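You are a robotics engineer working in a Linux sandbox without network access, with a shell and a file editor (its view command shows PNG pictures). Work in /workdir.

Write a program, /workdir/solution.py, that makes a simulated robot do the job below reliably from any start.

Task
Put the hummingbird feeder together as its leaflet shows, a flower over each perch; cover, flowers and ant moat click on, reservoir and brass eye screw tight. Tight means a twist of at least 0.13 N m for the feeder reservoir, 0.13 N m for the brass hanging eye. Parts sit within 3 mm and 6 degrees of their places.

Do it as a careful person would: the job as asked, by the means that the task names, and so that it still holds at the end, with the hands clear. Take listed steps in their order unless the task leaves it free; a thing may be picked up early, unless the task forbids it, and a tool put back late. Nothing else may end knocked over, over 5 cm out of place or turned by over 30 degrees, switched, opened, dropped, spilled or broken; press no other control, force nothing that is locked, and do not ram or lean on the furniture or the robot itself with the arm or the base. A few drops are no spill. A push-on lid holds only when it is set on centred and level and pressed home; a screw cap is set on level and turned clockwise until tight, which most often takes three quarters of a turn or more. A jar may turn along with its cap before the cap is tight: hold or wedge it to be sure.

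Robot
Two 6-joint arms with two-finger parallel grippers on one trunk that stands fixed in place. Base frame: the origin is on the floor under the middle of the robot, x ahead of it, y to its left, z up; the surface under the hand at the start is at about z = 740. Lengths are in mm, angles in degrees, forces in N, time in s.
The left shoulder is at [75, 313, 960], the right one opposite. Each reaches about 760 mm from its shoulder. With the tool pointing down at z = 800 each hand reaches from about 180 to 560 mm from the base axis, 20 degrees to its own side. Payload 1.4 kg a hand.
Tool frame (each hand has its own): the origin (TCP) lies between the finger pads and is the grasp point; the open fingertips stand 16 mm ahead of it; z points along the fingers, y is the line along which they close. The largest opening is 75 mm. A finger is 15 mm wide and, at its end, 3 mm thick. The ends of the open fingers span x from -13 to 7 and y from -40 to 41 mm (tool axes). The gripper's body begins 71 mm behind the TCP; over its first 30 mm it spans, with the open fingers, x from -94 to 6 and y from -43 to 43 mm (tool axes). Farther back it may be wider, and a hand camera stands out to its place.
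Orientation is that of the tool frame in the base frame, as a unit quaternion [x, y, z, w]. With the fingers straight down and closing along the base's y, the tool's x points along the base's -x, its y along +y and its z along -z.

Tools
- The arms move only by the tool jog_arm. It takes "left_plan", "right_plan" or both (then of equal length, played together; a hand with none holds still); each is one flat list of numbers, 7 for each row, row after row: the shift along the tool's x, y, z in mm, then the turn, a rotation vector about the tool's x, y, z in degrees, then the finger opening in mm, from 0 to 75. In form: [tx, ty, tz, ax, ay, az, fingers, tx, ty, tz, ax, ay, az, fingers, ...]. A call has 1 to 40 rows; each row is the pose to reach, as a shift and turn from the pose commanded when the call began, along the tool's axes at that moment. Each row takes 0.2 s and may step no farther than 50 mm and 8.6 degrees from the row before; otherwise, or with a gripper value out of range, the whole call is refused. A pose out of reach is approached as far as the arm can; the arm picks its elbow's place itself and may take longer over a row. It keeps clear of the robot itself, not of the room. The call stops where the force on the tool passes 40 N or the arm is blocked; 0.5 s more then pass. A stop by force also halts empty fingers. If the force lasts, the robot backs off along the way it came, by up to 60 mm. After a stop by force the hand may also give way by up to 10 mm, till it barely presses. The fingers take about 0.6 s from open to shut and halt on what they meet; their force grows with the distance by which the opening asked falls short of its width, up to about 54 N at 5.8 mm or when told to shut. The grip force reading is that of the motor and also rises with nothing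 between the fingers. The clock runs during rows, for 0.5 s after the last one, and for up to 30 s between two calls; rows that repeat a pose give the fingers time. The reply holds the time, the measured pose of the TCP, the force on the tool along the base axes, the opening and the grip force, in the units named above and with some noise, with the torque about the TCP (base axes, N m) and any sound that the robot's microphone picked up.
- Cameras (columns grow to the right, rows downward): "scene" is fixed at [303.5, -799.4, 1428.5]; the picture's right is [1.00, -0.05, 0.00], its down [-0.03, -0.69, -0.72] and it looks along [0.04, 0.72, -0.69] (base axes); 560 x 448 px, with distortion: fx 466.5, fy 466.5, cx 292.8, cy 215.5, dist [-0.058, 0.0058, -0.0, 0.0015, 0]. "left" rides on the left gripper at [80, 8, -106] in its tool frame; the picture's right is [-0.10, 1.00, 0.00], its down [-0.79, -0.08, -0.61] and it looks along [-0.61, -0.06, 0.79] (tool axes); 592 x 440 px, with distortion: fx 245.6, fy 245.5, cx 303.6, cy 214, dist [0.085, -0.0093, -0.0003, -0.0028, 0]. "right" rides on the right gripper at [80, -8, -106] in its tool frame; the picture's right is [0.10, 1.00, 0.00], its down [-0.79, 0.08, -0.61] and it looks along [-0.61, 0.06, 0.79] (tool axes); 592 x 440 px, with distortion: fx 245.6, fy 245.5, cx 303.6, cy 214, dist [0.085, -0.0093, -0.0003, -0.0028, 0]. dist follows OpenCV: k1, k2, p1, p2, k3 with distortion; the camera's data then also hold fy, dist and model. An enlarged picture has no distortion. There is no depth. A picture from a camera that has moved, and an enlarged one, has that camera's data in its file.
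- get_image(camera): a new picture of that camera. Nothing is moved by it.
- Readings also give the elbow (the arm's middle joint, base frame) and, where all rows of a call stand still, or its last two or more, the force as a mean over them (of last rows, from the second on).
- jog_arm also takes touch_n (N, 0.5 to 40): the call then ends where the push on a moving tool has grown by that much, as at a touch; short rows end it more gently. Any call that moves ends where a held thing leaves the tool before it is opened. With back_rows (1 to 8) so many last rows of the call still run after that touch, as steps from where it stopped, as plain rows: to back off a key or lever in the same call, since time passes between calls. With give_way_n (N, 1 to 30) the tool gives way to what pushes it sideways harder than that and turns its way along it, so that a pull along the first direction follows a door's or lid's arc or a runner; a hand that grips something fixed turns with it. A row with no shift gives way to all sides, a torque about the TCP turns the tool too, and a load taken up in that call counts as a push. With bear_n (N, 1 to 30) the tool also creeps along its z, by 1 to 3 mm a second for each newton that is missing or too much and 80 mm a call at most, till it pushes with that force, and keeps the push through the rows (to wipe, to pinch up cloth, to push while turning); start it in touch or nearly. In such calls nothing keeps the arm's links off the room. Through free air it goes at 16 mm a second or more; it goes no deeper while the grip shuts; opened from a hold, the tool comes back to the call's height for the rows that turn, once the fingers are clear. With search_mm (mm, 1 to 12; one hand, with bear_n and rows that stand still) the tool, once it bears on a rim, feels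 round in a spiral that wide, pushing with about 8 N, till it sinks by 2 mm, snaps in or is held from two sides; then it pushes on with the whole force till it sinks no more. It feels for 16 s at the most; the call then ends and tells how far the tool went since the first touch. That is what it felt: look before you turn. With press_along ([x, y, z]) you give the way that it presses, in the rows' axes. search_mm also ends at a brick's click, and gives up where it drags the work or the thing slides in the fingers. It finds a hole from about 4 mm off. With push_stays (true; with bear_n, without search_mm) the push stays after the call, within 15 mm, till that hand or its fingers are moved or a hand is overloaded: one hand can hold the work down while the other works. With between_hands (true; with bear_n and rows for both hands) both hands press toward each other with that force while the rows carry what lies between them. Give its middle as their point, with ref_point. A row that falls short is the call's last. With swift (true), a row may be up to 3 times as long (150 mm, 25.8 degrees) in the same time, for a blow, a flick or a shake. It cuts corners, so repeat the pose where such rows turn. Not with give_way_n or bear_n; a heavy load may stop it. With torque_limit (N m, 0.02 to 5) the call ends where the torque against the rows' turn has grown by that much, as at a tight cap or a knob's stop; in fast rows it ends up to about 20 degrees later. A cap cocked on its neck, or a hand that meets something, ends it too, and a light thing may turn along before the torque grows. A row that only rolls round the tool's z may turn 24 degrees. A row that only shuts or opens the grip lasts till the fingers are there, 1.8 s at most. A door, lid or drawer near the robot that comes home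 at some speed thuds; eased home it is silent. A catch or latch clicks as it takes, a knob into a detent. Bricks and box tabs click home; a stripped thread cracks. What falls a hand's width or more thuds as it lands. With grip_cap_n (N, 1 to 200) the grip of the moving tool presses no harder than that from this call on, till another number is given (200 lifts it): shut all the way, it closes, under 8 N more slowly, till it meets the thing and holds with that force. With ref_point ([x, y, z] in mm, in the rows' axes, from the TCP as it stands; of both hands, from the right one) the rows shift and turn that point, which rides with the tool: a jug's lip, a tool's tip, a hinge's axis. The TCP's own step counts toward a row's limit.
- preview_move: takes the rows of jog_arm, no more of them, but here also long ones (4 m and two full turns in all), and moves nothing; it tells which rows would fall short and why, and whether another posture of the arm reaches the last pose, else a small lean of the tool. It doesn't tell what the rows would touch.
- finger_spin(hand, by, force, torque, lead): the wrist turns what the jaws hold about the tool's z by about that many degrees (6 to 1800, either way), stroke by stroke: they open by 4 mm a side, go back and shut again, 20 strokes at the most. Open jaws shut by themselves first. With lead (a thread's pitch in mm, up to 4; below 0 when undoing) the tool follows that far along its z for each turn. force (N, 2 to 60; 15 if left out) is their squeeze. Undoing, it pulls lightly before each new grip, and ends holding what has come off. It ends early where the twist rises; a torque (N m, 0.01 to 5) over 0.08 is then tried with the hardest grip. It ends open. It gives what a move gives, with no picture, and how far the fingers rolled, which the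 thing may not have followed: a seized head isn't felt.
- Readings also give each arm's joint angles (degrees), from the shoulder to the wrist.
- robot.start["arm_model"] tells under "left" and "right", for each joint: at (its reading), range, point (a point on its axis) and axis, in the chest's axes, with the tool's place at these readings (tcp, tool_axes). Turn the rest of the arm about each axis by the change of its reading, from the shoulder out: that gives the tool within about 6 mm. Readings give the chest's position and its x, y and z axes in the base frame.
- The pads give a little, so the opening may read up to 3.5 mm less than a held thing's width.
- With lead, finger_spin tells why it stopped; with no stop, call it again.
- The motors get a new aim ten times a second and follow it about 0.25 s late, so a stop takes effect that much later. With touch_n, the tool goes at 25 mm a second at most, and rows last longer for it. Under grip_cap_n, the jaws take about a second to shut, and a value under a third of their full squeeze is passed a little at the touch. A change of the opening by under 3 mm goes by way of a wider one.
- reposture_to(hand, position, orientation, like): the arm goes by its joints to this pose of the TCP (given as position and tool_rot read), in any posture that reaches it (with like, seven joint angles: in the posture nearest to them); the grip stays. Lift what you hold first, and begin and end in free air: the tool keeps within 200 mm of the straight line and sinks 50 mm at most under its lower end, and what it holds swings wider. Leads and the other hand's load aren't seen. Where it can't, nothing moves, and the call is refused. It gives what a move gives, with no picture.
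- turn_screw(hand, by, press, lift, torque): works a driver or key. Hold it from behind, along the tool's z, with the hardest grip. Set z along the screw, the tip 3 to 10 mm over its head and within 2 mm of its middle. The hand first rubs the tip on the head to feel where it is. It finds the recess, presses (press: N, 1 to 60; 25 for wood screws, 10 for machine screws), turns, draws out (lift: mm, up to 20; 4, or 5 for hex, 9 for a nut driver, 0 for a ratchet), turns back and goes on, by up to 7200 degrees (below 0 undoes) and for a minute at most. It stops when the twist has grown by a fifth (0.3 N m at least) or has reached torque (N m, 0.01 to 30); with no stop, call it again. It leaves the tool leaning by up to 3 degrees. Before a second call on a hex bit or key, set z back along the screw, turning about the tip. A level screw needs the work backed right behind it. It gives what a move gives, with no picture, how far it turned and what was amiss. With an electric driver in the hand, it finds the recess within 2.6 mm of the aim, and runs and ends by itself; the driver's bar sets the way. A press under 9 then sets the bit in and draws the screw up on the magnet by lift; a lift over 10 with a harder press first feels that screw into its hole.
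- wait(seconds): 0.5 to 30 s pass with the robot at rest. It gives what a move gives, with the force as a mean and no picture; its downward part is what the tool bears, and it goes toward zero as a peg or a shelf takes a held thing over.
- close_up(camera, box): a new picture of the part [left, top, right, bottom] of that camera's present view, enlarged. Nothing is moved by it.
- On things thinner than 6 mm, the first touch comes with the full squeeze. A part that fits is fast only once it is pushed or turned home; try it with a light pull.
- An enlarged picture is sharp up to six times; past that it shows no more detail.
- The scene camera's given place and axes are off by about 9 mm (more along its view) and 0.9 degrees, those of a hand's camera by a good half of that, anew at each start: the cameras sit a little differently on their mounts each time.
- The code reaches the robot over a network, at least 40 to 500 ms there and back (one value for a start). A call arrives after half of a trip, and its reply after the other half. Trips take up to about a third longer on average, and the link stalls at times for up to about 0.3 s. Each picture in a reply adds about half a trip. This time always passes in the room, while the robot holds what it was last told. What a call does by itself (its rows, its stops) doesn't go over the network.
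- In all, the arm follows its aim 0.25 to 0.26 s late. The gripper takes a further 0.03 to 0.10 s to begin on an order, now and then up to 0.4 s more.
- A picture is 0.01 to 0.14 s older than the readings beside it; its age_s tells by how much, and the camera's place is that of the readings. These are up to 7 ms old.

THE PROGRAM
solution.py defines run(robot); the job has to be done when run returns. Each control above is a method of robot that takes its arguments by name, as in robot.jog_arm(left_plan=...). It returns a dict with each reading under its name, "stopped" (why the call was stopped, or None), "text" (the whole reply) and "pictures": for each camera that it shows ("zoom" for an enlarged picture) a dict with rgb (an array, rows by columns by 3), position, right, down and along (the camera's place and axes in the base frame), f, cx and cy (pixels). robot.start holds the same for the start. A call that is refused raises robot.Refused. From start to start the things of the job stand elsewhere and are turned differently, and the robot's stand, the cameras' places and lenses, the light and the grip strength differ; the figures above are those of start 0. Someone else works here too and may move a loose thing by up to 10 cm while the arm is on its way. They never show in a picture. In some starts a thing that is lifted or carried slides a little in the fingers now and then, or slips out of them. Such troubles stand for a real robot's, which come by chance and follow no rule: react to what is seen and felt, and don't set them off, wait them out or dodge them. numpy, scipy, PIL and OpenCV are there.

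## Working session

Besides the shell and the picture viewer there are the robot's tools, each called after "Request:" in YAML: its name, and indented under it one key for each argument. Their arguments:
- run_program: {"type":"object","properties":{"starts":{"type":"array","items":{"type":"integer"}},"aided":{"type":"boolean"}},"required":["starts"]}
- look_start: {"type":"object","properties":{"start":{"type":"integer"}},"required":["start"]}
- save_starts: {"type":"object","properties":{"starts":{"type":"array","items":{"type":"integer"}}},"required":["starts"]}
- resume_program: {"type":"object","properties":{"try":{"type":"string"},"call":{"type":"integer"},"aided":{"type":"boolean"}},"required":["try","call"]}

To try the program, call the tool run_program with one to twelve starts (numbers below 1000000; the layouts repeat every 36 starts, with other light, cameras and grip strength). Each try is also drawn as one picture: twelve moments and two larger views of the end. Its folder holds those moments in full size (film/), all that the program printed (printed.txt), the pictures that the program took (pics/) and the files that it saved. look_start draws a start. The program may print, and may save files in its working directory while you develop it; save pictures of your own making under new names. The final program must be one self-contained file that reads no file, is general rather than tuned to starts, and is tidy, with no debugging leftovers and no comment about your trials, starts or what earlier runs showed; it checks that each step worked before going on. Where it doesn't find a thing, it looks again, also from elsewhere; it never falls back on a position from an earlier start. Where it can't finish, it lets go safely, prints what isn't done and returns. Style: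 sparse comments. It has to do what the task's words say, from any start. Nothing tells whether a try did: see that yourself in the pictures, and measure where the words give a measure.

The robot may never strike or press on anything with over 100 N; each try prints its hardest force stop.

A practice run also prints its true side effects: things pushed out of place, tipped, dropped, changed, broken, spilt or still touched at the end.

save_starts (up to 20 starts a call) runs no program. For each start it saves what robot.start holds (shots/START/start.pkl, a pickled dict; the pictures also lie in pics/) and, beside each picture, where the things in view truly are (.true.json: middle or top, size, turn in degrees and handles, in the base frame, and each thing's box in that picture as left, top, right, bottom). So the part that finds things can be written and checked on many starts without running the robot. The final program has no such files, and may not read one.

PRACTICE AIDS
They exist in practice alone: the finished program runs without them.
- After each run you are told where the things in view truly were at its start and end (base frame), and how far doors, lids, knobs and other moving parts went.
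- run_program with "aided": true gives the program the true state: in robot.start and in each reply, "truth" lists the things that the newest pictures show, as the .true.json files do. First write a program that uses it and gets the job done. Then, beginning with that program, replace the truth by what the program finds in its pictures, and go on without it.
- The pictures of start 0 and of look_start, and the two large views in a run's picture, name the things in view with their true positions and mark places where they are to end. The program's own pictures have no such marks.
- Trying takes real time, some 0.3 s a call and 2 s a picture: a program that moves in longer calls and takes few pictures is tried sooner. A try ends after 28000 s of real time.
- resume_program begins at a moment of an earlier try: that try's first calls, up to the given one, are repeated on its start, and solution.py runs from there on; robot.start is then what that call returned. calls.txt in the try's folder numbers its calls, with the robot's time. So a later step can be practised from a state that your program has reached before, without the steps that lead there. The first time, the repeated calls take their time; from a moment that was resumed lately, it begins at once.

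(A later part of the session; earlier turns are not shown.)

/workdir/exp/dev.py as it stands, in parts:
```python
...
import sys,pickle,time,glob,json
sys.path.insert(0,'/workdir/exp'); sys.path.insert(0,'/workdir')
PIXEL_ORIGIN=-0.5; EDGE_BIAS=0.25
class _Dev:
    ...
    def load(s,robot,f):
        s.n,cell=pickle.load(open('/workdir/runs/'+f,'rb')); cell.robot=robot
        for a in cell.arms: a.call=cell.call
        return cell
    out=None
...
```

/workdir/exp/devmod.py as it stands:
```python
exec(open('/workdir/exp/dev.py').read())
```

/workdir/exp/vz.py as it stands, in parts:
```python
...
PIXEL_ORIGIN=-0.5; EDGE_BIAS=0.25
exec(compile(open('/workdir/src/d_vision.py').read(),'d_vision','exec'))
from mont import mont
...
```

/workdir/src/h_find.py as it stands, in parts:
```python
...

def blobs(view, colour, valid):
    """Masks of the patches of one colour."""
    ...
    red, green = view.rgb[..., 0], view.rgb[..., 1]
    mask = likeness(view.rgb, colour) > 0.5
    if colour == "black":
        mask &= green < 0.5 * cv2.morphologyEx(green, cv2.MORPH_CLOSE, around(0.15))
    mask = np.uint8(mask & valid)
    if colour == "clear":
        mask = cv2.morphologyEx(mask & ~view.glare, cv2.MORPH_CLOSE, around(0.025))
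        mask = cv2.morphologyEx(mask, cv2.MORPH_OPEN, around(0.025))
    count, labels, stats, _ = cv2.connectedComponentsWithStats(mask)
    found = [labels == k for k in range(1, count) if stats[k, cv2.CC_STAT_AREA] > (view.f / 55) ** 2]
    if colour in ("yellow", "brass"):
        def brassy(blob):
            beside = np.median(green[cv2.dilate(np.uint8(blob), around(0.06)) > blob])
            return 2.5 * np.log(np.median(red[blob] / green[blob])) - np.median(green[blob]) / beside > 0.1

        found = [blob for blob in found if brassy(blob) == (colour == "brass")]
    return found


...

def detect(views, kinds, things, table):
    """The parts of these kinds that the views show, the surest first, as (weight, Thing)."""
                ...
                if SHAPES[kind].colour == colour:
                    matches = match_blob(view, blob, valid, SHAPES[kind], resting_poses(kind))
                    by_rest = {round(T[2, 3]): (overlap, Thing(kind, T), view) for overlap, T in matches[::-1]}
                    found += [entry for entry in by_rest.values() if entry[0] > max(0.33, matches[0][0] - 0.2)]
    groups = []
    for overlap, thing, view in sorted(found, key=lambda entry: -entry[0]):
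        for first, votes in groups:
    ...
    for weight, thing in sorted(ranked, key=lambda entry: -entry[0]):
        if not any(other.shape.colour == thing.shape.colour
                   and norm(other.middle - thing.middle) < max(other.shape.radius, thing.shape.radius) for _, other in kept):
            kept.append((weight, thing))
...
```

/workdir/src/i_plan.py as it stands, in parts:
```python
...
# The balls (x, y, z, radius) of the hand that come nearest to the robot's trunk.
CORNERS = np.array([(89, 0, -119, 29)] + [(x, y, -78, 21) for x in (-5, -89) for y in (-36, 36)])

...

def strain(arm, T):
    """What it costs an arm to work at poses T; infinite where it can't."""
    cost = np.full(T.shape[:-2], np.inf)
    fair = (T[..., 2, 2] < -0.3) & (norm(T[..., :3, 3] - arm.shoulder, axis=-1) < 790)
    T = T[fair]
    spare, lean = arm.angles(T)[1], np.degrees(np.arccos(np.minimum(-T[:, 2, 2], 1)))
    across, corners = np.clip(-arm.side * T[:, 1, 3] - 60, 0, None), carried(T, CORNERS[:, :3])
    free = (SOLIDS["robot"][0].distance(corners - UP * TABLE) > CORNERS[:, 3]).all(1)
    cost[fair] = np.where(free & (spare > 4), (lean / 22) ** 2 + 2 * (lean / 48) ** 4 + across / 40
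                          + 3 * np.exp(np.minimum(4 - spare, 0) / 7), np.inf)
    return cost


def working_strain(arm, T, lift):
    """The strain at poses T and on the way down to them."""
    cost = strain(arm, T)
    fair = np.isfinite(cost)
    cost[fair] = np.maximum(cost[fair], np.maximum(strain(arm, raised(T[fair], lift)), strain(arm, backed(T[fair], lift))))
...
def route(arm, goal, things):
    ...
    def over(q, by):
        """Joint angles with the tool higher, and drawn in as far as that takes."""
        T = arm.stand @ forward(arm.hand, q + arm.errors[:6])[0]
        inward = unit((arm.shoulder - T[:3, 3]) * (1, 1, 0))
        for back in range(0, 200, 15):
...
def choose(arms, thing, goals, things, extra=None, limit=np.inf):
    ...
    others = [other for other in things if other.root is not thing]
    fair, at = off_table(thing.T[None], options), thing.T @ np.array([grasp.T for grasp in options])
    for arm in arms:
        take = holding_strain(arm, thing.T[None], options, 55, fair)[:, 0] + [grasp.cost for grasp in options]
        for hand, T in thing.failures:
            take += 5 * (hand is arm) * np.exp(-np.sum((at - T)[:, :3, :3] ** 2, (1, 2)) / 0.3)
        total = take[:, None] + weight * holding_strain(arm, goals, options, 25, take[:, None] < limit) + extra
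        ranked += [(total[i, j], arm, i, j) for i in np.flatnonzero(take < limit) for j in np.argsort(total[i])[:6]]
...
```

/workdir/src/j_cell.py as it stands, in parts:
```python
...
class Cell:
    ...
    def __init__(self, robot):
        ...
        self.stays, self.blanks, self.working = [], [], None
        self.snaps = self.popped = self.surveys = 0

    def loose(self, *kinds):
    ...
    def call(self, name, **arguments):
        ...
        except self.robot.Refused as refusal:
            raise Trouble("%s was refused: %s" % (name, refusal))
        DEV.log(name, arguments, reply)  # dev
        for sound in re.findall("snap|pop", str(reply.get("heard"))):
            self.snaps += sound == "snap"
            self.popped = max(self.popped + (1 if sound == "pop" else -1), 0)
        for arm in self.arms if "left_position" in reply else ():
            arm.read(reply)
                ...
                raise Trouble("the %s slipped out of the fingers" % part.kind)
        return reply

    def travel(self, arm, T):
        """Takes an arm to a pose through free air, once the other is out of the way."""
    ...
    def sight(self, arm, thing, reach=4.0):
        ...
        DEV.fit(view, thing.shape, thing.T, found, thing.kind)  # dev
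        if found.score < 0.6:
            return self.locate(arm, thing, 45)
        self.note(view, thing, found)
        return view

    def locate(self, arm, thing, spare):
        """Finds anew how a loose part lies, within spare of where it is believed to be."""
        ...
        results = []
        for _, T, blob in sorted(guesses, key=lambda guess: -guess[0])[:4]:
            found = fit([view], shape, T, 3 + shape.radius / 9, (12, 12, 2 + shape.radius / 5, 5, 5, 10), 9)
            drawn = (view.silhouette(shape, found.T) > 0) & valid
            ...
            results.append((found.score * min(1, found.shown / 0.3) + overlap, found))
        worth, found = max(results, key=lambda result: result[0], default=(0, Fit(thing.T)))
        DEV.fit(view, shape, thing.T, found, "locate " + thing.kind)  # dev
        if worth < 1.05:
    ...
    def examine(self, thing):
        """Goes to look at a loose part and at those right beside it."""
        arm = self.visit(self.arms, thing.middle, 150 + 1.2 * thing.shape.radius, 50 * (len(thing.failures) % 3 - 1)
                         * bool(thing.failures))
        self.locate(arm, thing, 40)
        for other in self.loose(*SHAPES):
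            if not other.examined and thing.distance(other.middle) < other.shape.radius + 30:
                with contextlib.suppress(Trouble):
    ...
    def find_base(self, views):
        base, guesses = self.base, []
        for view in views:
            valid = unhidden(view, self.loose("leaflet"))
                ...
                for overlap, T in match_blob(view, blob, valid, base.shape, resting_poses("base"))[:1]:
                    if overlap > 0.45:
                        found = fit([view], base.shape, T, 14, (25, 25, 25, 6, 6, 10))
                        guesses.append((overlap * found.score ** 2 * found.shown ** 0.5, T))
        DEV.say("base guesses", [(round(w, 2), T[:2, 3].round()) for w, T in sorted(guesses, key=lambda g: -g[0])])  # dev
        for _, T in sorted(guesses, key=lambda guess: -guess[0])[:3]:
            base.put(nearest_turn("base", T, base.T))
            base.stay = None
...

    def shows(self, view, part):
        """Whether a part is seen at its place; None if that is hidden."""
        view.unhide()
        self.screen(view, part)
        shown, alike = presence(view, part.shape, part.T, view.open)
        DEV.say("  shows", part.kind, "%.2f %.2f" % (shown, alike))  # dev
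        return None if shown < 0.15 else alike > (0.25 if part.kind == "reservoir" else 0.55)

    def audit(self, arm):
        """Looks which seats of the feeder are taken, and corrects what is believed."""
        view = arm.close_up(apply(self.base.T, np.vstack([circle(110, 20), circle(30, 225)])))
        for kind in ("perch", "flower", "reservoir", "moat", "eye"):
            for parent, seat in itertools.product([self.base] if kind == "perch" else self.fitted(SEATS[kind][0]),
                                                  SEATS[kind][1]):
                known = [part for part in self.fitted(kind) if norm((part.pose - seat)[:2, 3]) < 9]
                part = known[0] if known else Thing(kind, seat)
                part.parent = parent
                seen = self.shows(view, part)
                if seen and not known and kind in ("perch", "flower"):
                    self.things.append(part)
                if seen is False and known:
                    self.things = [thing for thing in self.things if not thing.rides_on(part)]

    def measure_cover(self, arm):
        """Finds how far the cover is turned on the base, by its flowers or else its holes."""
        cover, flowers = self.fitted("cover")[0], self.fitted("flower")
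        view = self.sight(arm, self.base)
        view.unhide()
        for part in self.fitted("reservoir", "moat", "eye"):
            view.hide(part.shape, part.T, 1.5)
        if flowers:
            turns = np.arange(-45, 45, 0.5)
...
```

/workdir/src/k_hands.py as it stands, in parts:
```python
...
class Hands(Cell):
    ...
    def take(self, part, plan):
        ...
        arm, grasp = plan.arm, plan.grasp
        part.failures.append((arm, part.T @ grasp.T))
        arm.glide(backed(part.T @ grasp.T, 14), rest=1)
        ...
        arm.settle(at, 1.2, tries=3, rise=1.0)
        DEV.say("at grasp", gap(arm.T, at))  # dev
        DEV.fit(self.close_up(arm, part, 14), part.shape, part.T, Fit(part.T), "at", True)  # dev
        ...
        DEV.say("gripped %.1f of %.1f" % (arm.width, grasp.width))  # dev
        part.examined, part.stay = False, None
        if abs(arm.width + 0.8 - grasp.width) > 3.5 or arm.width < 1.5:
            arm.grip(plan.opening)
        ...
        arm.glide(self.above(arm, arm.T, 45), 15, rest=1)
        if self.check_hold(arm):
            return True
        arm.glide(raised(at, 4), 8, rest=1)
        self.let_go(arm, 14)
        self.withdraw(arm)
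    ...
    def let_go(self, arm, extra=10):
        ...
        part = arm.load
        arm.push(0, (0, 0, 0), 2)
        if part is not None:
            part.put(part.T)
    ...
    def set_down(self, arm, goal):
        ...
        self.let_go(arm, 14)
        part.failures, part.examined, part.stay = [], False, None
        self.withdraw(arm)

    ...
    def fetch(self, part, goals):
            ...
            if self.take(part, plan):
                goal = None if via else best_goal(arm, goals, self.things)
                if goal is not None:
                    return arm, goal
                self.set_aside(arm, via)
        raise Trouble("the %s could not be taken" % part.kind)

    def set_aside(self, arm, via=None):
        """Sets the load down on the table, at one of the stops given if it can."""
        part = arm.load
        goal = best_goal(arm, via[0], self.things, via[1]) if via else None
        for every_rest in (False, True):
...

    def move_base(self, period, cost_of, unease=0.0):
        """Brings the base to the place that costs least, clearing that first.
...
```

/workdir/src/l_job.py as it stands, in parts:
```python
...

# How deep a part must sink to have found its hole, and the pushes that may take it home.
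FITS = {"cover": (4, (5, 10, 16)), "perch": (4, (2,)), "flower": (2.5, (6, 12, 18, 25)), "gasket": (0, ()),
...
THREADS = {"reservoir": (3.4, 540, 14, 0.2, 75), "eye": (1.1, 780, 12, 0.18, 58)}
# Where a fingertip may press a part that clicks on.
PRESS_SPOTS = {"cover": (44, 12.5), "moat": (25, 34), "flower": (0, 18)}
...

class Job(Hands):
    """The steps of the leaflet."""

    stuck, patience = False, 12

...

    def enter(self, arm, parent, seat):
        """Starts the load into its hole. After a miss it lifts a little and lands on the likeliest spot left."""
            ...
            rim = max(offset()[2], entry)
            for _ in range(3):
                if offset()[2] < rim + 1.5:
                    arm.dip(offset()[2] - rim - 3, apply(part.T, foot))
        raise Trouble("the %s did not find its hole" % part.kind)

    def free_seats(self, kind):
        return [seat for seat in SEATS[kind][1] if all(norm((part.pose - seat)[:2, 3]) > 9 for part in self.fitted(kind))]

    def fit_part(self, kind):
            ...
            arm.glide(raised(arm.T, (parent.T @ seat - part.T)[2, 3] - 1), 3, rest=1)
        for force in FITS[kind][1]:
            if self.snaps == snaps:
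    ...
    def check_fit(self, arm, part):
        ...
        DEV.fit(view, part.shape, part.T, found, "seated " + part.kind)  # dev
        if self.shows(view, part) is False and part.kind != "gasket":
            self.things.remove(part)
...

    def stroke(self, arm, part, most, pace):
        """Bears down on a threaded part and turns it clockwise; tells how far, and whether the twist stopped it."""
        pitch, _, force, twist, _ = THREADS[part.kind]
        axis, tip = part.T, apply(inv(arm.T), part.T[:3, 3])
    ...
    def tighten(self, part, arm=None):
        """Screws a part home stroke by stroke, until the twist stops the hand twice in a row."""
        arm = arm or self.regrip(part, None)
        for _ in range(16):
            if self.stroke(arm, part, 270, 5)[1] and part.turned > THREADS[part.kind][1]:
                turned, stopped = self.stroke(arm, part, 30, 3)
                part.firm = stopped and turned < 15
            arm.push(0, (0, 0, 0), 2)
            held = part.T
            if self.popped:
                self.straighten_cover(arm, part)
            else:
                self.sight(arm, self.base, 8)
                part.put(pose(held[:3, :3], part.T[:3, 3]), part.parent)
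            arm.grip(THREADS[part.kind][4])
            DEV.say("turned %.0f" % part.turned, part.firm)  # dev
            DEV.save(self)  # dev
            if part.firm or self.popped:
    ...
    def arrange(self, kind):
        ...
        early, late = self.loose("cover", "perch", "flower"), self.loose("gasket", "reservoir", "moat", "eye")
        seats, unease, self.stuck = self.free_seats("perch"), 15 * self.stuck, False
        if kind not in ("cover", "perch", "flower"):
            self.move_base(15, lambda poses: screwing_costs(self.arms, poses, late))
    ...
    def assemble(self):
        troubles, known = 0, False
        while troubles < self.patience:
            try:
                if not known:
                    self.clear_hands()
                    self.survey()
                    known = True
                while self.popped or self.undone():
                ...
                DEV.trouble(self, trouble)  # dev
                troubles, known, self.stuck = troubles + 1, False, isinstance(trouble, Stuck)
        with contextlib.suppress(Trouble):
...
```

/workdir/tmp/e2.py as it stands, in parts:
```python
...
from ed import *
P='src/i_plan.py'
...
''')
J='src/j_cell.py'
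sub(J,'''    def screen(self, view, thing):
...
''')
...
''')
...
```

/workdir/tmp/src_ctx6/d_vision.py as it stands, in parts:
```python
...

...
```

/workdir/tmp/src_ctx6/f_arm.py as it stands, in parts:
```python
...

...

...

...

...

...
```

View /workdir/tmp/m.png

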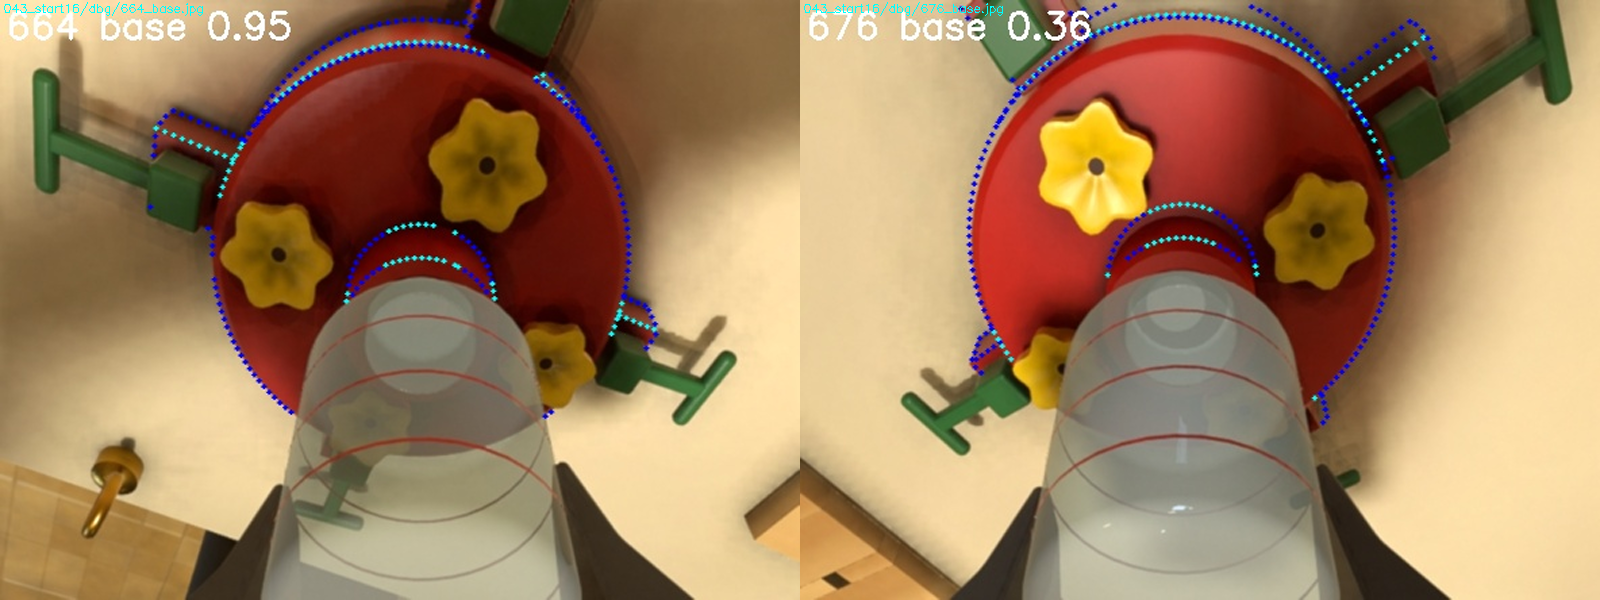

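```bash
cd /workdir; rm -rf tmp/src_ctx7; cp -r src tmp/src_ctx7; cat > tmp/e1.py <<'E'
import sys; sys.path.insert(0,'/workdir/exp')
from ed import *
# ---- arm
f='src/f_arm.py'
sub(f,'''        self.opening, self.load, self.held_width, self.lost = 75.0, None, 0.0, True
''','''        self.opening, self.load, self.held_width, self.lost = 75.0, None, 0.0, True
        self.failures = []
''')
sub(f,'''    """One arm. q is what its motors read, aim what they were told, T where its tool truly is."""
''','''    """One arm. q is what its motors read, aim what they were told, T where its tool truly is.

    Its failures are the poses at which something went wrong; plans avoid them.
    """
''')
sub(f,'''    @property
    def T(self):
        return self.stand @ forward(self.hand, self.bent + self.errors[:6])[0]
''','''    @property
    def T(self):
        return self.tool(self.bent)
''')
sub(f,'''    def camera(self, bent):
        return self.stand @ forward(self.hand, bent + self.errors[:6])[0] @ self.eye
''','''    def tool(self, bent):
        return self.stand @ forward(self.hand, bent + self.errors[:6])[0]

    def camera(self, bent):
        return self.tool(bent) @ self.eye
''')
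cut(f,'''        self.call("reposture_to"''','''        if np.abs(self.q - q).max() > 12''','''        try:
            reply = self.call("reposture_to", hand=self.hand, position=T[:3, 3].tolist(), like=np.insert(aim, 2, 0).tolist(),
                              orientation=Rotation.from_matrix(T[:3, :3]).as_quat().tolist())
            self.aim, self.lost = aim, bool(reply["stopped"])
        except Refusal:
            DEV.say("refused", self.q, q)  # dev
            self.lost = False
            self.steer([aim, aim])
''')
sub(f,'''        if np.abs(self.q - q).max() > 12:
''','''        if np.abs(self.q - q).max() > 12:
            self.failures.append(self.tool(q))
''')
sub(f,'''class Stuck(Trouble):''','''class Refusal(Trouble):
    """The robot did not accept a call."""


class Stuck(Trouble):''')
cut(f,'''            if reply["stopped"]:
                self.aim, self.lost = self.q''','''        return reply

    def follow''','''            if "torque grew" in (reply["stopped"] or ""):
                self.aim = self.q
                break
            if reply["stopped"] or "out of reach" in reply["text"]:
                self.failures.append(self.tool(self.aim))
                self.aim, self.lost = self.q, True
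                raise Trouble(reply["stopped"] or "the %s arm fell short" % self.hand)
''')
# ---- planner
f='src/i_plan.py'
cut(f,'def strain(','def working_strain','''def strain(arm, T):
    """What it costs an arm to work at poses T; infinite where it can't."""
    cost = np.full(T.shape[:-2], np.inf)
    fair = (T[..., 2, 2] < -0.3) & (norm(T[..., :3, 3] - arm.shoulder, axis=-1) < 790)
    T = T[fair]
    (q, spare), lean = arm.angles(T), np.degrees(np.arccos(np.minimum(-T[:, 2, 2], 1)))
    near = (T[:, 0, 3] < 350) & (spare > 4)
    corners = carried(forward(arm.hand, q[near])[0], CORNERS[:, :3]) - UP * TABLE
    spare[near] *= (SOLIDS["robot"][0].distance(corners) > CORNERS[:, 3]).all(1)
    effort = (lean / 22) ** 2 + 2 * (lean / 48) ** 4 + np.clip(-arm.side * T[:, 1, 3] - 60, 0, None) / 40
    for failure in arm.failures:
        effort += 5 * np.exp(-np.sum(((T - failure) / (0.55, 0.55, 0.55, 30)) ** 2, (1, 2)))
    cost[fair] = np.where(spare > 4, effort + 3 * np.exp(np.minimum(4 - spare, 0) / 7), np.inf)
    return cost


''')
sub(f,'''CORNERS = np.array([(89, 0, -119, 29)] + [(x, y, -78, 21) for''','''CORNERS = np.array([(89, 0, -119, 31)] + [(x, y, -78, 23) for''')
sub(f,'''    fair, at = off_table(thing.T[None], options), thing.T @ np.array([grasp.T for grasp in options])
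''','''    fair = off_table(thing.T[None], options)
''')
cut(f,'''        for hand, T in thing.failures:''','''        total = take[:, None]''','')
sub(f,'''        T = arm.stand @ forward(arm.hand, q + arm.errors[:6])[0]
        inward''','''        T = arm.tool(q)
        inward''')
# ---- world
f='src/g_world.py'
sub(f,'''        self.failures, self.turned = [], 0.0
''','''        self.source, self.looks, self.turned = T, 0, 0.0
''')
# ---- finding
f='src/h_find.py'
sub(f,'''    found = [labels == k for k in range(1, count) if stats[k, cv2.CC_STAT_AREA] > (view.f / 55) ** 2]
    if colour in ("yellow", "brass"):
        def brassy(blob):
            beside = np.median(green[cv2.dilate(np.uint8(blob), around(0.06)) > blob])
            return 2.5 * np.log(np.median(red[blob] / green[blob])) - np.median(green[blob]) / beside > 0.1

        found = [blob for blob in found if brassy(blob) == (colour == "brass")]
    return found
''','''    return [labels == k for k in range(1, count) if stats[k, cv2.CC_STAT_AREA] > (view.f / 55) ** 2]


def shade(view, blob):
    """Whether a patch of either colour is rather brass or yellow."""
    red, green = view.rgb[..., 0], view.rgb[..., 1]
    beside = np.median(green[cv2.dilate(np.uint8(blob), around(view, 0.06)) > blob])
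    brassy = 2.5 * np.log(np.median(red[blob] / green[blob])) - np.median(green[blob]) / beside > 0.1
    return "brass" if brassy else "yellow"
''')
cut(f,'def blobs(','''    mask = likeness(view.rgb, colour) > 0.5''','''def around(view, share):
    return np.ones((2 * int(view.f * share / 2) + 1,) * 2)


def blobs(view, colour, valid):
    """Masks of the patches of one colour."""
    green = view.rgb[..., 1]
''')
sub(f,'around(0.15)','around(view, 0.15)'); sub(f,'around(0.025)','around(view, 0.025)',2)
sub(f,'''                    matches = match_blob(view, blob, valid, SHAPES[kind], resting_poses(kind))
                    by_rest = {round(T[2, 3]): (overlap, Thing(kind, T), view) for overlap, T in matches[::-1]}
                    found += [entry for entry in by_rest.values() if entry[0] > max(0.33, matches[0][0] - 0.2)]
''','''                    matches = match_blob(view, blob, valid, SHAPES[kind], resting_poses(kind))
                    doubt = 0.25 * (colour in ("brass", "yellow") and shade(view, blob) != colour)
                    by_rest = {round(T[2, 3]): (overlap - doubt, Thing(kind, T), view) for overlap, T in matches[::-1]}
                    found += [entry for entry in by_rest.values() if entry[0] > max(0.33, matches[0][0] - doubt - 0.2)]
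''')
sub(f,'''        if not any(other.shape.colour == thing.shape.colour
''','''        if not any(alike(other, thing)
''')
sub(f,'''def detect(views''','''def best_cover(view, members, T, reach):
    """The pose on the table near T at which the (shape, pose) members of a group best cover their colours."""
    maps = {colour: (likeness(view.rgb, colour) - 0.4) * view.open for colour in {shape.colour for shape, _ in members}}
    steps = np.array(list(itertools.product(np.linspace(-1, 1, 11), np.linspace(-1, 1, 11), np.linspace(-1, 1, 9))))
    for shift, turn in ((reach, 40), (reach / 5, 10), (reach / 20, 3)):
        poses = shifted(T @ spins(2, steps[:, 2] * turn), steps * (shift, shift, 0))
        score = sum(view.lookup(carried(poses @ place, surface_points(shape, int(shape.radius ** 2 / 20) + 10)),
                                maps[shape.colour])[0].sum(1) for shape, place in members)
        T = poses[np.argmax(score)]
    return T


def alike(one, other):
    return KEYS[one.shape.colour][0] == KEYS[other.shape.colour][0]


def detect(views''')
# ---- cell
f='src/j_cell.py'
sub(f,'raise Trouble("%s was refused','raise Refusal("%s was refused')
sub(f,'''        self.snaps = self.popped = self.surveys = 0
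''','''        self.snaps = self.pops = self.popped = self.surveys = 0
''')
sub(f,'''            self.snaps += sound == "snap"
''','''            self.snaps += sound == "snap"
            self.pops += sound == "pop"
''')
sub(f,'''        if found.score < 0.6:
            return self.locate(arm, thing, 45)
        self.note(view, thing, found)
        return view
''','''        if found.score < (0.68 if thing is self.base else 0.6):
            return self.locate(arm, thing, 45)
        self.note(view, thing, found)
        return view

    def track(self, arm):
        """Follows the base if it has slid a little, and leaves all else as it was seen. Tells whether it could."""
        base = self.base
        view = self.close_up(arm, base, 11)
        found = fit([view], base.shape, base.T, 3, (4, 4, 0.02, 0.02, 0.02, 4))
        DEV.fit(view, base.shape, base.T, found, "track")  # dev
        if found.score > 0.62:
            base.put(found.T)
        return found.score > 0.62
''')
cut(f,'''    def locate(self''','''        worth, found = max(results''','''    def base_fits(self, view, spare):
        """Fits of the base by the colours of all that is on it, with their worth."""
        base = self.base
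        members = [(part.shape, inv(base.T) @ part.T) for part in [base] + self.fitted("perch", "flower", "moat")]
        T = best_cover(view, members, base.T, spare)
        fits = [fit([view], base.shape, T, reach, (12, 12, 18, 5, 5, 10), 9) for reach in (3, 10)]
        DEV.say("  guess base", gap(base.T, T), [round(found.score, 2) for found in fits])  # dev
        return [(found.score * min(1, found.shown / 0.25) + 0.45, found) for found in fits]

    def part_fits(self, view, thing):
        """Fits of a part to the patches of its colour that are nearer to it than to others, with their worth."""
        shape, valid = thing.shape, unhidden(view, self.things)
        rivals = [other for other in self.loose(*SHAPES) if alike(other, thing)]
        guesses, results = [], []
        for blob in blobs(view, shape.colour, valid):
            matches = match_blob(view, blob, valid, shape, resting_poses(thing.kind))
            by_rest = {round(T[2, 3]): (overlap, T, blob) for overlap, T in matches[::-1] if overlap > 0.3}
            guesses += [(overlap, T, blob) for overlap, T, blob in by_rest.values()
                        if min(rivals, key=lambda other: norm(other.middle - apply(T, shape.middle))) is thing]
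        for _, T, blob in sorted(guesses, key=lambda guess: -guess[0])[:4]:
            found = fit([view], shape, T, 3 + shape.radius / 9, (12, 12, 2 + shape.radius / 5, 5, 5, 10), 9)
            drawn = (view.silhouette(shape, found.T) > 0) & valid
            overlap = (drawn & blob).sum() / (drawn | blob).sum()
            DEV.say("  guess", "%.2f z %.1f -> score %.2f overlap %.2f" % (_, T[2, 3] - TABLE, found.score, overlap))  # dev
            results.append((found.score * min(1, found.shown / 0.3) + overlap, found))
        return results

    def locate(self, arm, thing, spare):
        """Finds anew how a loose part lies, within spare of where it is believed to be."""
        view = self.close_up(arm, thing, spare)
        results = self.base_fits(view, spare) if thing is self.base else self.part_fits(view, thing)
''')
sub(f,'DEV.fit(view, shape, thing.T, found, "locate "','DEV.fit(view, thing.shape, thing.T, found, "locate "')
cut(f,'''        arm = self.visit(self.arms, thing.middle, 150''','''        for other in self.loose(*SHAPES):
            if not other.examined''','''        for _ in range(3):
            expected, turn = thing.middle, (0, -50, 50)[(self.surveys - 1 + thing.looks) % 3]
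            arm = self.visit(self.arms, expected, 150 + 1.2 * thing.shape.radius, turn)
            self.locate(arm, thing, 40)
            if norm(thing.middle - expected) < 25:
                break
''')
sub(f,'''                    if overlap > 0.45:
''','''                    if overlap > (0.3 if self.fitted("cover") else 0.45):
''')
sub(f,'''        base, guesses = self.base, []
''','''        base, guesses = self.base, [(1, self.base.T)] * (self.table is not None)
''')
sub(f,'''guess[0])[:3]:
            base.put''','''guess[0])[:4]:
            base.put''')
cut(f,'''    def shows(self''','''    def measure_cover''','''    def shows(self, view, part):
        """Whether a part is seen at its place; None if that is hidden or unclear."""
        view.unhide()
        self.screen(view, part)
        if part.kind == "reservoir":
            found = fit([view], part.shape, part.T, 4, (3, 3, 3, 2, 2, 1))
            DEV.fit(view, part.shape, part.T, found, "seated reservoir")  # dev
            shown, share = found.shown, found.score
        else:
            shown, share = presence(view, part.shape, part.T, view.open)
        DEV.say("  shows", part.kind, "%.2f %.2f" % (shown, share))  # dev
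        return None if shown < 0.15 or 0.35 < share < 0.5 else share > 0.4

    def audit(self, arm):
        """Looks which seats of the feeder are taken, and corrects what is believed."""
        view = arm.close_up(apply(self.base.T, np.vstack([circle(110, 20), circle(30, 225)])))
        for kind in ORDER[1:]:
            for parent, seat in itertools.product([self.base] if kind == "perch" else self.fitted(SEATS[kind][0]),
                                                  SEATS[kind][1]):
                known = [part for part in self.fitted(kind) if norm((part.pose - seat)[:2, 3]) < 9]
                part = known[0] if known else Thing(kind, seat)
                part.parent = parent
                settled = kind == "gasket" and self.fitted("reservoir") or kind == "reservoir" and part.firm
                seen = None if settled else self.shows(view, part)
                if seen and not known:
                    part.firm = kind in ("perch", "gasket")
                    self.things.append(part)
                if seen is False and known:
                    self.things = [thing for thing in self.things if not thing.rides_on(part)]

''')
# ---- hands
f='src/k_hands.py'
cut(f,'''        part.failures.append((arm''','''        DEV.say("at grasp"''','''        stand_off = np.clip(22 - apply(inv(grasp.T), part.shape.shell)[:, 2].min(), 12, 45)
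        at, part.source = part.T @ grasp.T, part.T
        arm.failures.append(at)
        arm.glide(backed(at, stand_off), rest=1)
        arm.settle(backed(at, stand_off), 2.0, tries=2)
        self.sight(arm, part)
        if norm(gap(at, part.T @ grasp.T)) > 8:
            self.withdraw(arm)
            return False
        at = part.T @ grasp.T
        arm.glide(at, 8)
        if arm.settle(at, 1.2, tries=4, rise=1.0) > 4.5:
            DEV.say("did not arrive", gap(arm.T, at))  # dev
            part.examined = False
            self.withdraw(arm)
            return False
''')
sub(f,'''        if self.check_hold(arm):
            return True
''','''        if self.check_hold(arm):
            arm.failures.pop()
            return True
''')
sub(f,'''        part.failures, part.examined, part.stay = [], False, None
''','''        part.examined, part.stay = False, None
''')
sub(f,'''                self.set_aside(arm, via)
        raise''','''                self.set_aside(arm, via)
            else:
                part.looks += 1
        raise''')
cut(f,'''        goal = best_goal(arm, via[0]''','''    def move_base''','''        goal = None
        for drop in (0, 4) * bool(via):
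            goal = best_goal(arm, raised(via[0], drop), self.things, via[1]) if goal is None else goal
        for drop, every_rest in itertools.product((0, 4, 9), (False, True)):
            if goal is None:
                stops = raised(self.stops(part, every_rest)[0], drop)
                goal = best_goal(arm, stops, self.things, norm(stops[:, :3, 3] - part.middle, axis=1) / 150)
        self.set_down(arm, raised(part.source, 4) if goal is None else goal)

''')
# ---- job
f='src/l_job.py'
cut(f,'# How deep a part must sink','# Where a fingertip','''# How deep a part must sink to have found its hole, the push that it may need for that, and those that take it home.
FITS = {"cover": (4, 0, (5, 10, 16)), "perch": (4, 0, (2,)), "flower": (3.5, 8, (12, 18, 25)), "gasket": (0, 0, ()),
        "reservoir": (3, 0, (4,)), "moat": (3, 0, (6, 12, 18)), "eye": (2, 0, (3,))}
# Per thread: its pitch, the turn for which it runs freely, the push and the twist that tighten it, and an opening to regrip.
THREADS = {"reservoir": (3.4, 670, 14, 0.2, 75), "eye": (1.1, 990, 12, 0.18, 58)}
''')
sub(f,'''class Job(Hands):''','''class Search:
    """The errors with which a part may be seen against its hole, largest along the camera's ray, and their weights."""

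    def __init__(self, ray):
        random, n = np.random.default_rng(0), 8000
        self.errors = 0.5 * random.normal(size=(n, 3)) + 1.3 * random.normal(size=(n, 1)) * unit(ray)
        self.errors *= random.choice([1, 1, 1, 2.5], (n, 1))
        self.weights = np.ones(n)

    @property
    def rise(self):
        return np.average(self.errors[:, 2], weights=self.weights)

    def aim(self):
        chance = np.histogram2d(*-self.errors[:, :2].T, 49, [(-6.125, 6.125)] * 2, weights=self.weights)[0]
        return (np.array(divmod(np.argmax(cv2.GaussianBlur(chance, (0, 0), 2.8)), 49)) - 24) / 4

    def missed(self, landed, ledge):
        """Notes where the foot came to rest, from the middle of the hole's rim. Toward a ledge it rests higher."""
        truly = landed + self.errors
        self.weights *= 1 - 0.88 * np.exp(-norm(truly[:, :2], axis=1) ** 4)
        self.weights *= np.exp(-(truly[:, 2] + 0.4 - 4.1 * (truly @ ledge > 2.6)) ** 2 / 1.3) + 0.06


class Job(Hands):''')
cut(f,'''    def enter(self''','''    def free_seats''','''    def land(self, arm, offset):
        """Lowers the load until it stops or is in its hole. Returns where it stopped, or None if it went in."""
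        part = arm.load
        deep, force, _ = FITS[part.kind]
        DEV.path = [offset()]  # dev
        for _ in range(4):
            before = offset()
            if before[2] > 0:
                arm.dip(before[2] + 1.5, part.foot)
            else:
                arm.glide(raised(arm.T, min(-deep - 2 - before[2], -2)), 2, rest=1)
            DEV.path.append(offset())  # dev
            if offset()[2] < 0.5 - deep or offset()[2] > before[2] - 0.7:
                break
        landed = np.r_[before[:2], offset()[2]]
        if force and offset()[2] > -deep:
            arm.push(force, apply(inv(arm.T), part.foot))
            DEV.path.append(offset())  # dev
        return landed if deep and offset()[2] > 0.5 - deep else None

    def has_slid(self, arm):
        part, pose_before, foot = arm.load, arm.load.pose, arm.load.foot
        if self.check_hold(arm) and norm(part.foot - foot) > 1.3:
            return True
        part.pose = pose_before
        return False

    def enter(self, arm, parent, seat):
        """Starts the load into its hole. After a miss it lifts a little and lands on the likeliest spot left."""
        part, entry = arm.load, ENTRY[arm.load.kind]
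        ledge = -(parent.T @ seat)[:3, 0] * (part.kind == "perch")

        def hand_at(height, aside=(0, 0)):
            return shifted(parent.T @ seat, (*aside, entry + height)) @ inv(part.pose)

        def tip():
            return apply(inv(arm.T), part.foot)

        def offset():
            return part.foot - apply(hand_at(-search.rise), tip())

        self.travel(arm, self.above(arm, hand_at(6), 26))
        arm.rest(2)
        if not self.check_hold(arm):
            raise Trouble("the %s is not seen in the fingers" % part.kind)
        self.sight(arm, self.base)
        arm.glide(hand_at(5), 10, rest=1)
        arm.settle(hand_at(4.5), 1.5, tip(), tries=3)
        for attempt in range(18):
            if attempt == 0 or attempt % 3 == 2 and self.has_slid(arm) or not self.track(arm):
                self.sight_seat(arm, parent, 3)
                search = Search(part.foot - (arm.T @ arm.eye)[:3, 3])
            arm.settle(hand_at(-search.rise, search.aim()), 0.35, tip(), tries=6, rise=0)
            self.base.stay = None
            landed = self.land(arm, offset)
            DEV.say("peck", part.kind, search.aim(), "rise %.1f" % search.rise, *DEV.path, "F", arm.force)  # dev
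            if landed is None:
                return
            search.missed(landed - UP * search.rise, ledge)
            rim = max(offset()[2], 0)
            for _ in range(3):
                if offset()[2] < rim + 1.5:
                    arm.dip(offset()[2] - rim - 3, part.foot)
        arm.failures.append(arm.T)
        raise Trouble("the %s did not find its hole" % part.kind)

''')
sub(f,'for force in FITS[kind][1]:','for force in FITS[kind][2]:')
sub(f,'''is False and part.kind != "gasket":''','''is False:''')
sub(f,'''    def stroke(self, arm, part, most, pace):''','''    def stroke(self, arm, part, most, pace, force):''')
sub(f,'pitch, _, force, twist, _ = THREADS[part.kind]','pitch, _, _, twist, _ = THREADS[part.kind]')
cut(f,'''        """Screws a part home''','''            arm.push(0, (0, 0, 0), 2)
            held''','''        """Screws a part home stroke by stroke, until the twist stops the hand twice in a row.

        For the last part of the way the hand bears down, so that the table keeps the base from turning.
        """
        arm = arm or self.regrip(part, None)
        _, free, force, _, opening = THREADS[part.kind]
        for _ in range(12):
            stopped, pops = False, self.pops
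            if part.turned < free - 15:
                stopped = self.stroke(arm, part, free - part.turned, 7, 3)[1]
            if stopped or part.turned > free - 15 and self.span(arm, part.T, arm.T) > 60:
                force += 3 * (part.turned > free + 200 and force < 25)
                if self.stroke(arm, part, 130, 3, force)[1]:
                    turned, stopped = self.stroke(arm, part, 30, 2, force)
                    part.firm = stopped and turned < 15 and part.turned > free / 2
''')
sub(f,'arm.grip(THREADS[part.kind][4])','arm.grip(opening)')
sub(f,'''            stopped, pops = False, self.pops
''','''            stopped = False
''')
sub(f,'''        seats, unease, self.stuck = self.free_seats("perch"), 15 * self.stuck, False
''','''        seats, unease, self.unease = self.free_seats("perch"), self.unease, 0
''')
sub(f,'stuck, patience = False, 12','unease, patience = 0, 12')
sub(f,'''troubles, known, self.stuck = troubles + 1, False, isinstance(trouble, Stuck)''','''troubles, known, self.unease = troubles + 1, False, 12 if isinstance(trouble, Stuck) else 0.1''')
sub('src/g_world.py','''    def put(self''','''    @property
    def foot(self):
        return apply(self.T, (0, 0, self.shape.shell[:, 2].min()))

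    def put(self''')
sub('src/j_cell.py','''            self.pops += sound == "pop"
''','')
sub('src/j_cell.py','self.snaps = self.pops = self.popped','self.snaps = self.popped')
sub('exp/dev.py','''        for a in cell.arms: a.call=cell.call
''','''        for a in cell.arms: a.call=cell.call; a.__dict__.setdefault('failures',[])
        for t in cell.things: t.__dict__.setdefault('looks',0)
''')
E
python3 tmp/e1.py && cat > tmp/t1.py <<'E'
import sys; sys.path.insert(0,'/workdir/exp')
from devmod import *
os.chdir('/workdir/tmp')
for run,st,calls in (('043_start16',677,(676,677,717)),('043_start2',118,(118,))):
    c=DEV.load(None,'%s/state_%d.pkl'%(run,st)); V=load_views(run)
    notes={k['call']:k for n,t,k in load_log('/workdir/runs/'+run) if n=='note' and t=='view'}
    for n in calls:
        k=notes[n]; arm=[a for a in c.arms if a.hand==k['hand']][0]
        v=view_of(V[n],arm.balance); v.T=k['T']; v.hand=[(fingers(k['width']),inv(arm.eye)),(PALM,inv(arm.eye))]; v.unhide(); c.screen(v,c.base)
        t=time.process_time(); r=c.base_fits(v,45); print(n,[(round(w,2),gap(c.base.T,f.T)) for w,f in r],'%.2fs'%(time.process_time()-t))
        cv2.imwrite('b%d.jpg'%n,draw(v,c.base.shape,max(r,key=lambda x:x[0])[1].T))
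E
python3 tmp/t1.py; python3 mont.py tmp/m.png 4 420 tmp/b676.jpg tmp/b677.jpg tmp/b717.jpg tmp/b118.jpg
```

```text
[677 0s 2c]   guess base [ 3.15 -2.25  0.    0.   -0.   -3.25] [np.float64(0.9), np.float64(0.9)]
676 [(np.float64(1.35), array([ 2.83, -2.45, -0.14, -0.17, -0.6 , -2.39])), (np.float64(1.35), array([ 2.83, -2.45, -0.15, -0.17, -0.59, -2.39]))] 1.19s
[677 0s 3c]   guess base [ 3.15 -2.25  0.    0.   -0.   -3.25] [np.float64(0.93), np.float64(0.94)]
677 [(np.float64(1.38), array([ 2.82, -2.53, -0.11, -0.21, -0.62, -2.4 ])), (np.float64(1.39), array([ 2.82, -2.53, -0.11, -0.21, -0.62, -2.4 ]))] 0.93s
[677 0s 4c]   guess base [ 2.7  -0.45  0.    0.   -0.   -2.5 ] [np.float64(0.86), np.float64(0.86)]
717 [(np.float64(1.31), array([ 3.51, -1.01, -0.59,  0.06, -0.81, -1.87])), (np.float64(1.31), array([ 3.5 , -1.01, -0.57,  0.06, -0.8 , -1.87]))] 1.02s
[118 0s 5c]   guess base [ 2.25 -1.8   0.    0.    0.    0.  ] [np.float64(0.99), np.float64(0.99)]
118 [(np.float64(1.44), array([ 1.66, -1.85, -0.2 ,  0.28, -0.4 ,  0.06])), (np.float64(1.44), array([ 1.66, -1.85, -0.19,  0.28, -0.4 ,  0.06]))] 0.34s
```

```bash
cd /workdir; cat > tmp/e2.py <<'E'
import sys; sys.path.insert(0,'/workdir/exp')
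from ed import *
f='src/l_job.py'
cut(f,'''            stopped = False
''','''                force += 3''','''            if part.turned > free - 15 or self.stroke(arm, part, free - part.turned, 7, 3)[1]:
''')
sub(f,'unease, patience = 0, 12','known, unease, patience = False, 0, 12')
sub(f,'troubles, known = 0, False','troubles = 0')
sub(f,'if not known:','if not self.known:'); sub(f,'   known = True','   self.known = True'); sub(f,'troubles, known, self.unease','troubles, self.known, self.unease')
E
python3 tmp/e2.py; cat > build.py <<'E'
import glob,re,sys
s=''
for f in sorted(glob.glob('/workdir/src/*.py')):
    s+=''.join(l for l in open(f) if not l.rstrip().endswith('# dev')).rstrip('\n')+'\n\n\n'
s=s.rstrip('\n')+'\n'
assert 'DEV' not in s
compile(s,'solution','exec')
open(sys.argv[1] if len(sys.argv)>1 else '/workdir/solution.py','w').write(s)
print(len(s.split('\n')),'lines; longest',max(map(len,s.split('\n'))))
E
python3 - <<'E'
import sys; sys.path.insert(0,'/workdir/exp')
from ed import *
sub('src/d_vision.py','''TABLE_COLOUR = ''','''# Pixel centres lie at whole numbers, and a coloured edge is found this many pixels inside the true one.
PIXEL_ORIGIN, EDGE_BIAS = -0.5, 0.25
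TABLE_COLOUR = ''')
E
python3 build.py tmp/final.py
cat > res.sh <<'E'
#!/bin/bash
# res.sh STATE [patience] : dev wrapper that resumes from a saved state
cat > /workdir/solution.py <<F
import sys; sys.path.insert(0,'/workdir/exp')
from devmod import *
Job.patience=${2:-3}
@guarded
def run(robot):
    c=DEV.load(robot,'$1'); c.known=${3:-True}; c.assemble()
F
E
cat > dev.sh <<'E'
#!/bin/bash
cat > /workdir/solution.py <<F
import sys; sys.path.insert(0,'/workdir/exp')
from devmod import *
Job.patience=${1:-5}
@guarded
def run(robot): Job(robot).assemble()
F
E
chmod +x res.sh dev.sh; ./res.sh 043_start16/state_608.pkl 2
```

```text
2406 lines; longest 129
```

Request:
resume_program:
  try: "043_start16"
  call: 608
  aided: true

```text
start 16: the program ran to its end; ended at 1204 s after 385 calls; force stops 0; side effects: none; picture: runs/044_start16/film.png
truly, at the start (base frame, mm): feeder base middle [362.0, 79.0, 754.0], turned 97.0 degrees; perch middle [529.0, 115.0, 747.0], turned 142.0 degrees; perch middle [247.0, -322.0, 747.0], turned -159.0 degrees; perch middle [560.0, -436.0, 747.0], turned -37.0 degrees; perch middle [344.0, -81.0, 747.0], turned -113.0 degrees; rubber gasket middle [273.0, 432.0, 743.0], turned 176.0 degrees; feeder cover middle [323.0, 260.0, 756.0], turned 79.0 degrees; feeder flower middle [556.0, -189.0, 750.0], turned -103.0 degrees; feeder flower middle [293.0, -41.0, 750.0], turned -83.0 degrees; feeder flower middle [275.0, -141.0, 750.0], turned -54.0 degrees; feeder flower middle [310.0, -425.0, 750.0], turned -51.0 degrees; feeder reservoir middle [488.0, 355.0, 802.0], turned -74.0 degrees; ant moat middle [439.0, 434.0, 761.0], turned 172.0 degrees; brass hanging eye middle [219.0, 141.0, 761.0],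 turned 171.0 degrees; drying board middle [395.0, -235.0, 749.0], turned -90.0 degrees; bottle stand middle [485.0, 250.0, 748.0], turned -90.0 degrees
truly, at the end (base frame, mm): feeder base middle [369.0, 86.0, 754.0], turned 56.0 degrees; perch middle [299.0, 133.0, 758.0], turned 142.0 degrees; perch middle [441.0, 38.0, 754.0], turned -34.0 degrees; perch middle [417.0, 157.0, 754.0], turned 55.0 degrees; perch middle [378.0, -23.0, 747.0], turned -82.0 degrees; rubber gasket middle [368.0, 86.0, 778.0], turned 141.0 degrees; feeder cover middle [369.0, 86.0, 778.0], turned -127.0 degrees; feeder flower middle [401.0, 61.0, 775.0], turned -146.0 degrees; feeder flower middle [336.0, 110.0, 775.0], turned 13.0 degrees; feeder flower middle [344.0, 53.0, 775.0], turned 163.0 degrees; feeder flower middle [391.0, 120.0, 780.0], turned 98.0 degrees; feeder reservoir middle [369.0, 86.0, 843.0], turned 177.0 degrees; ant moat middle [369.0, 86.0, 917.0], turned 64.0 degrees; brass hanging eye middle [369.0, 86.0, 951.0], turned 3.0 degrees; drying board middle [395.0, -235.0, 749.0], turned -90.0 degrees; bottle stand middle [485.0, 250.0, 748.0], turned -90.0 degrees
Starting over from a new look: jog_arm was refused: row 1 steps farther than a row can; nothing moved
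The feeder is assembled.
end 991 calls 1204 s, cpu 79
```

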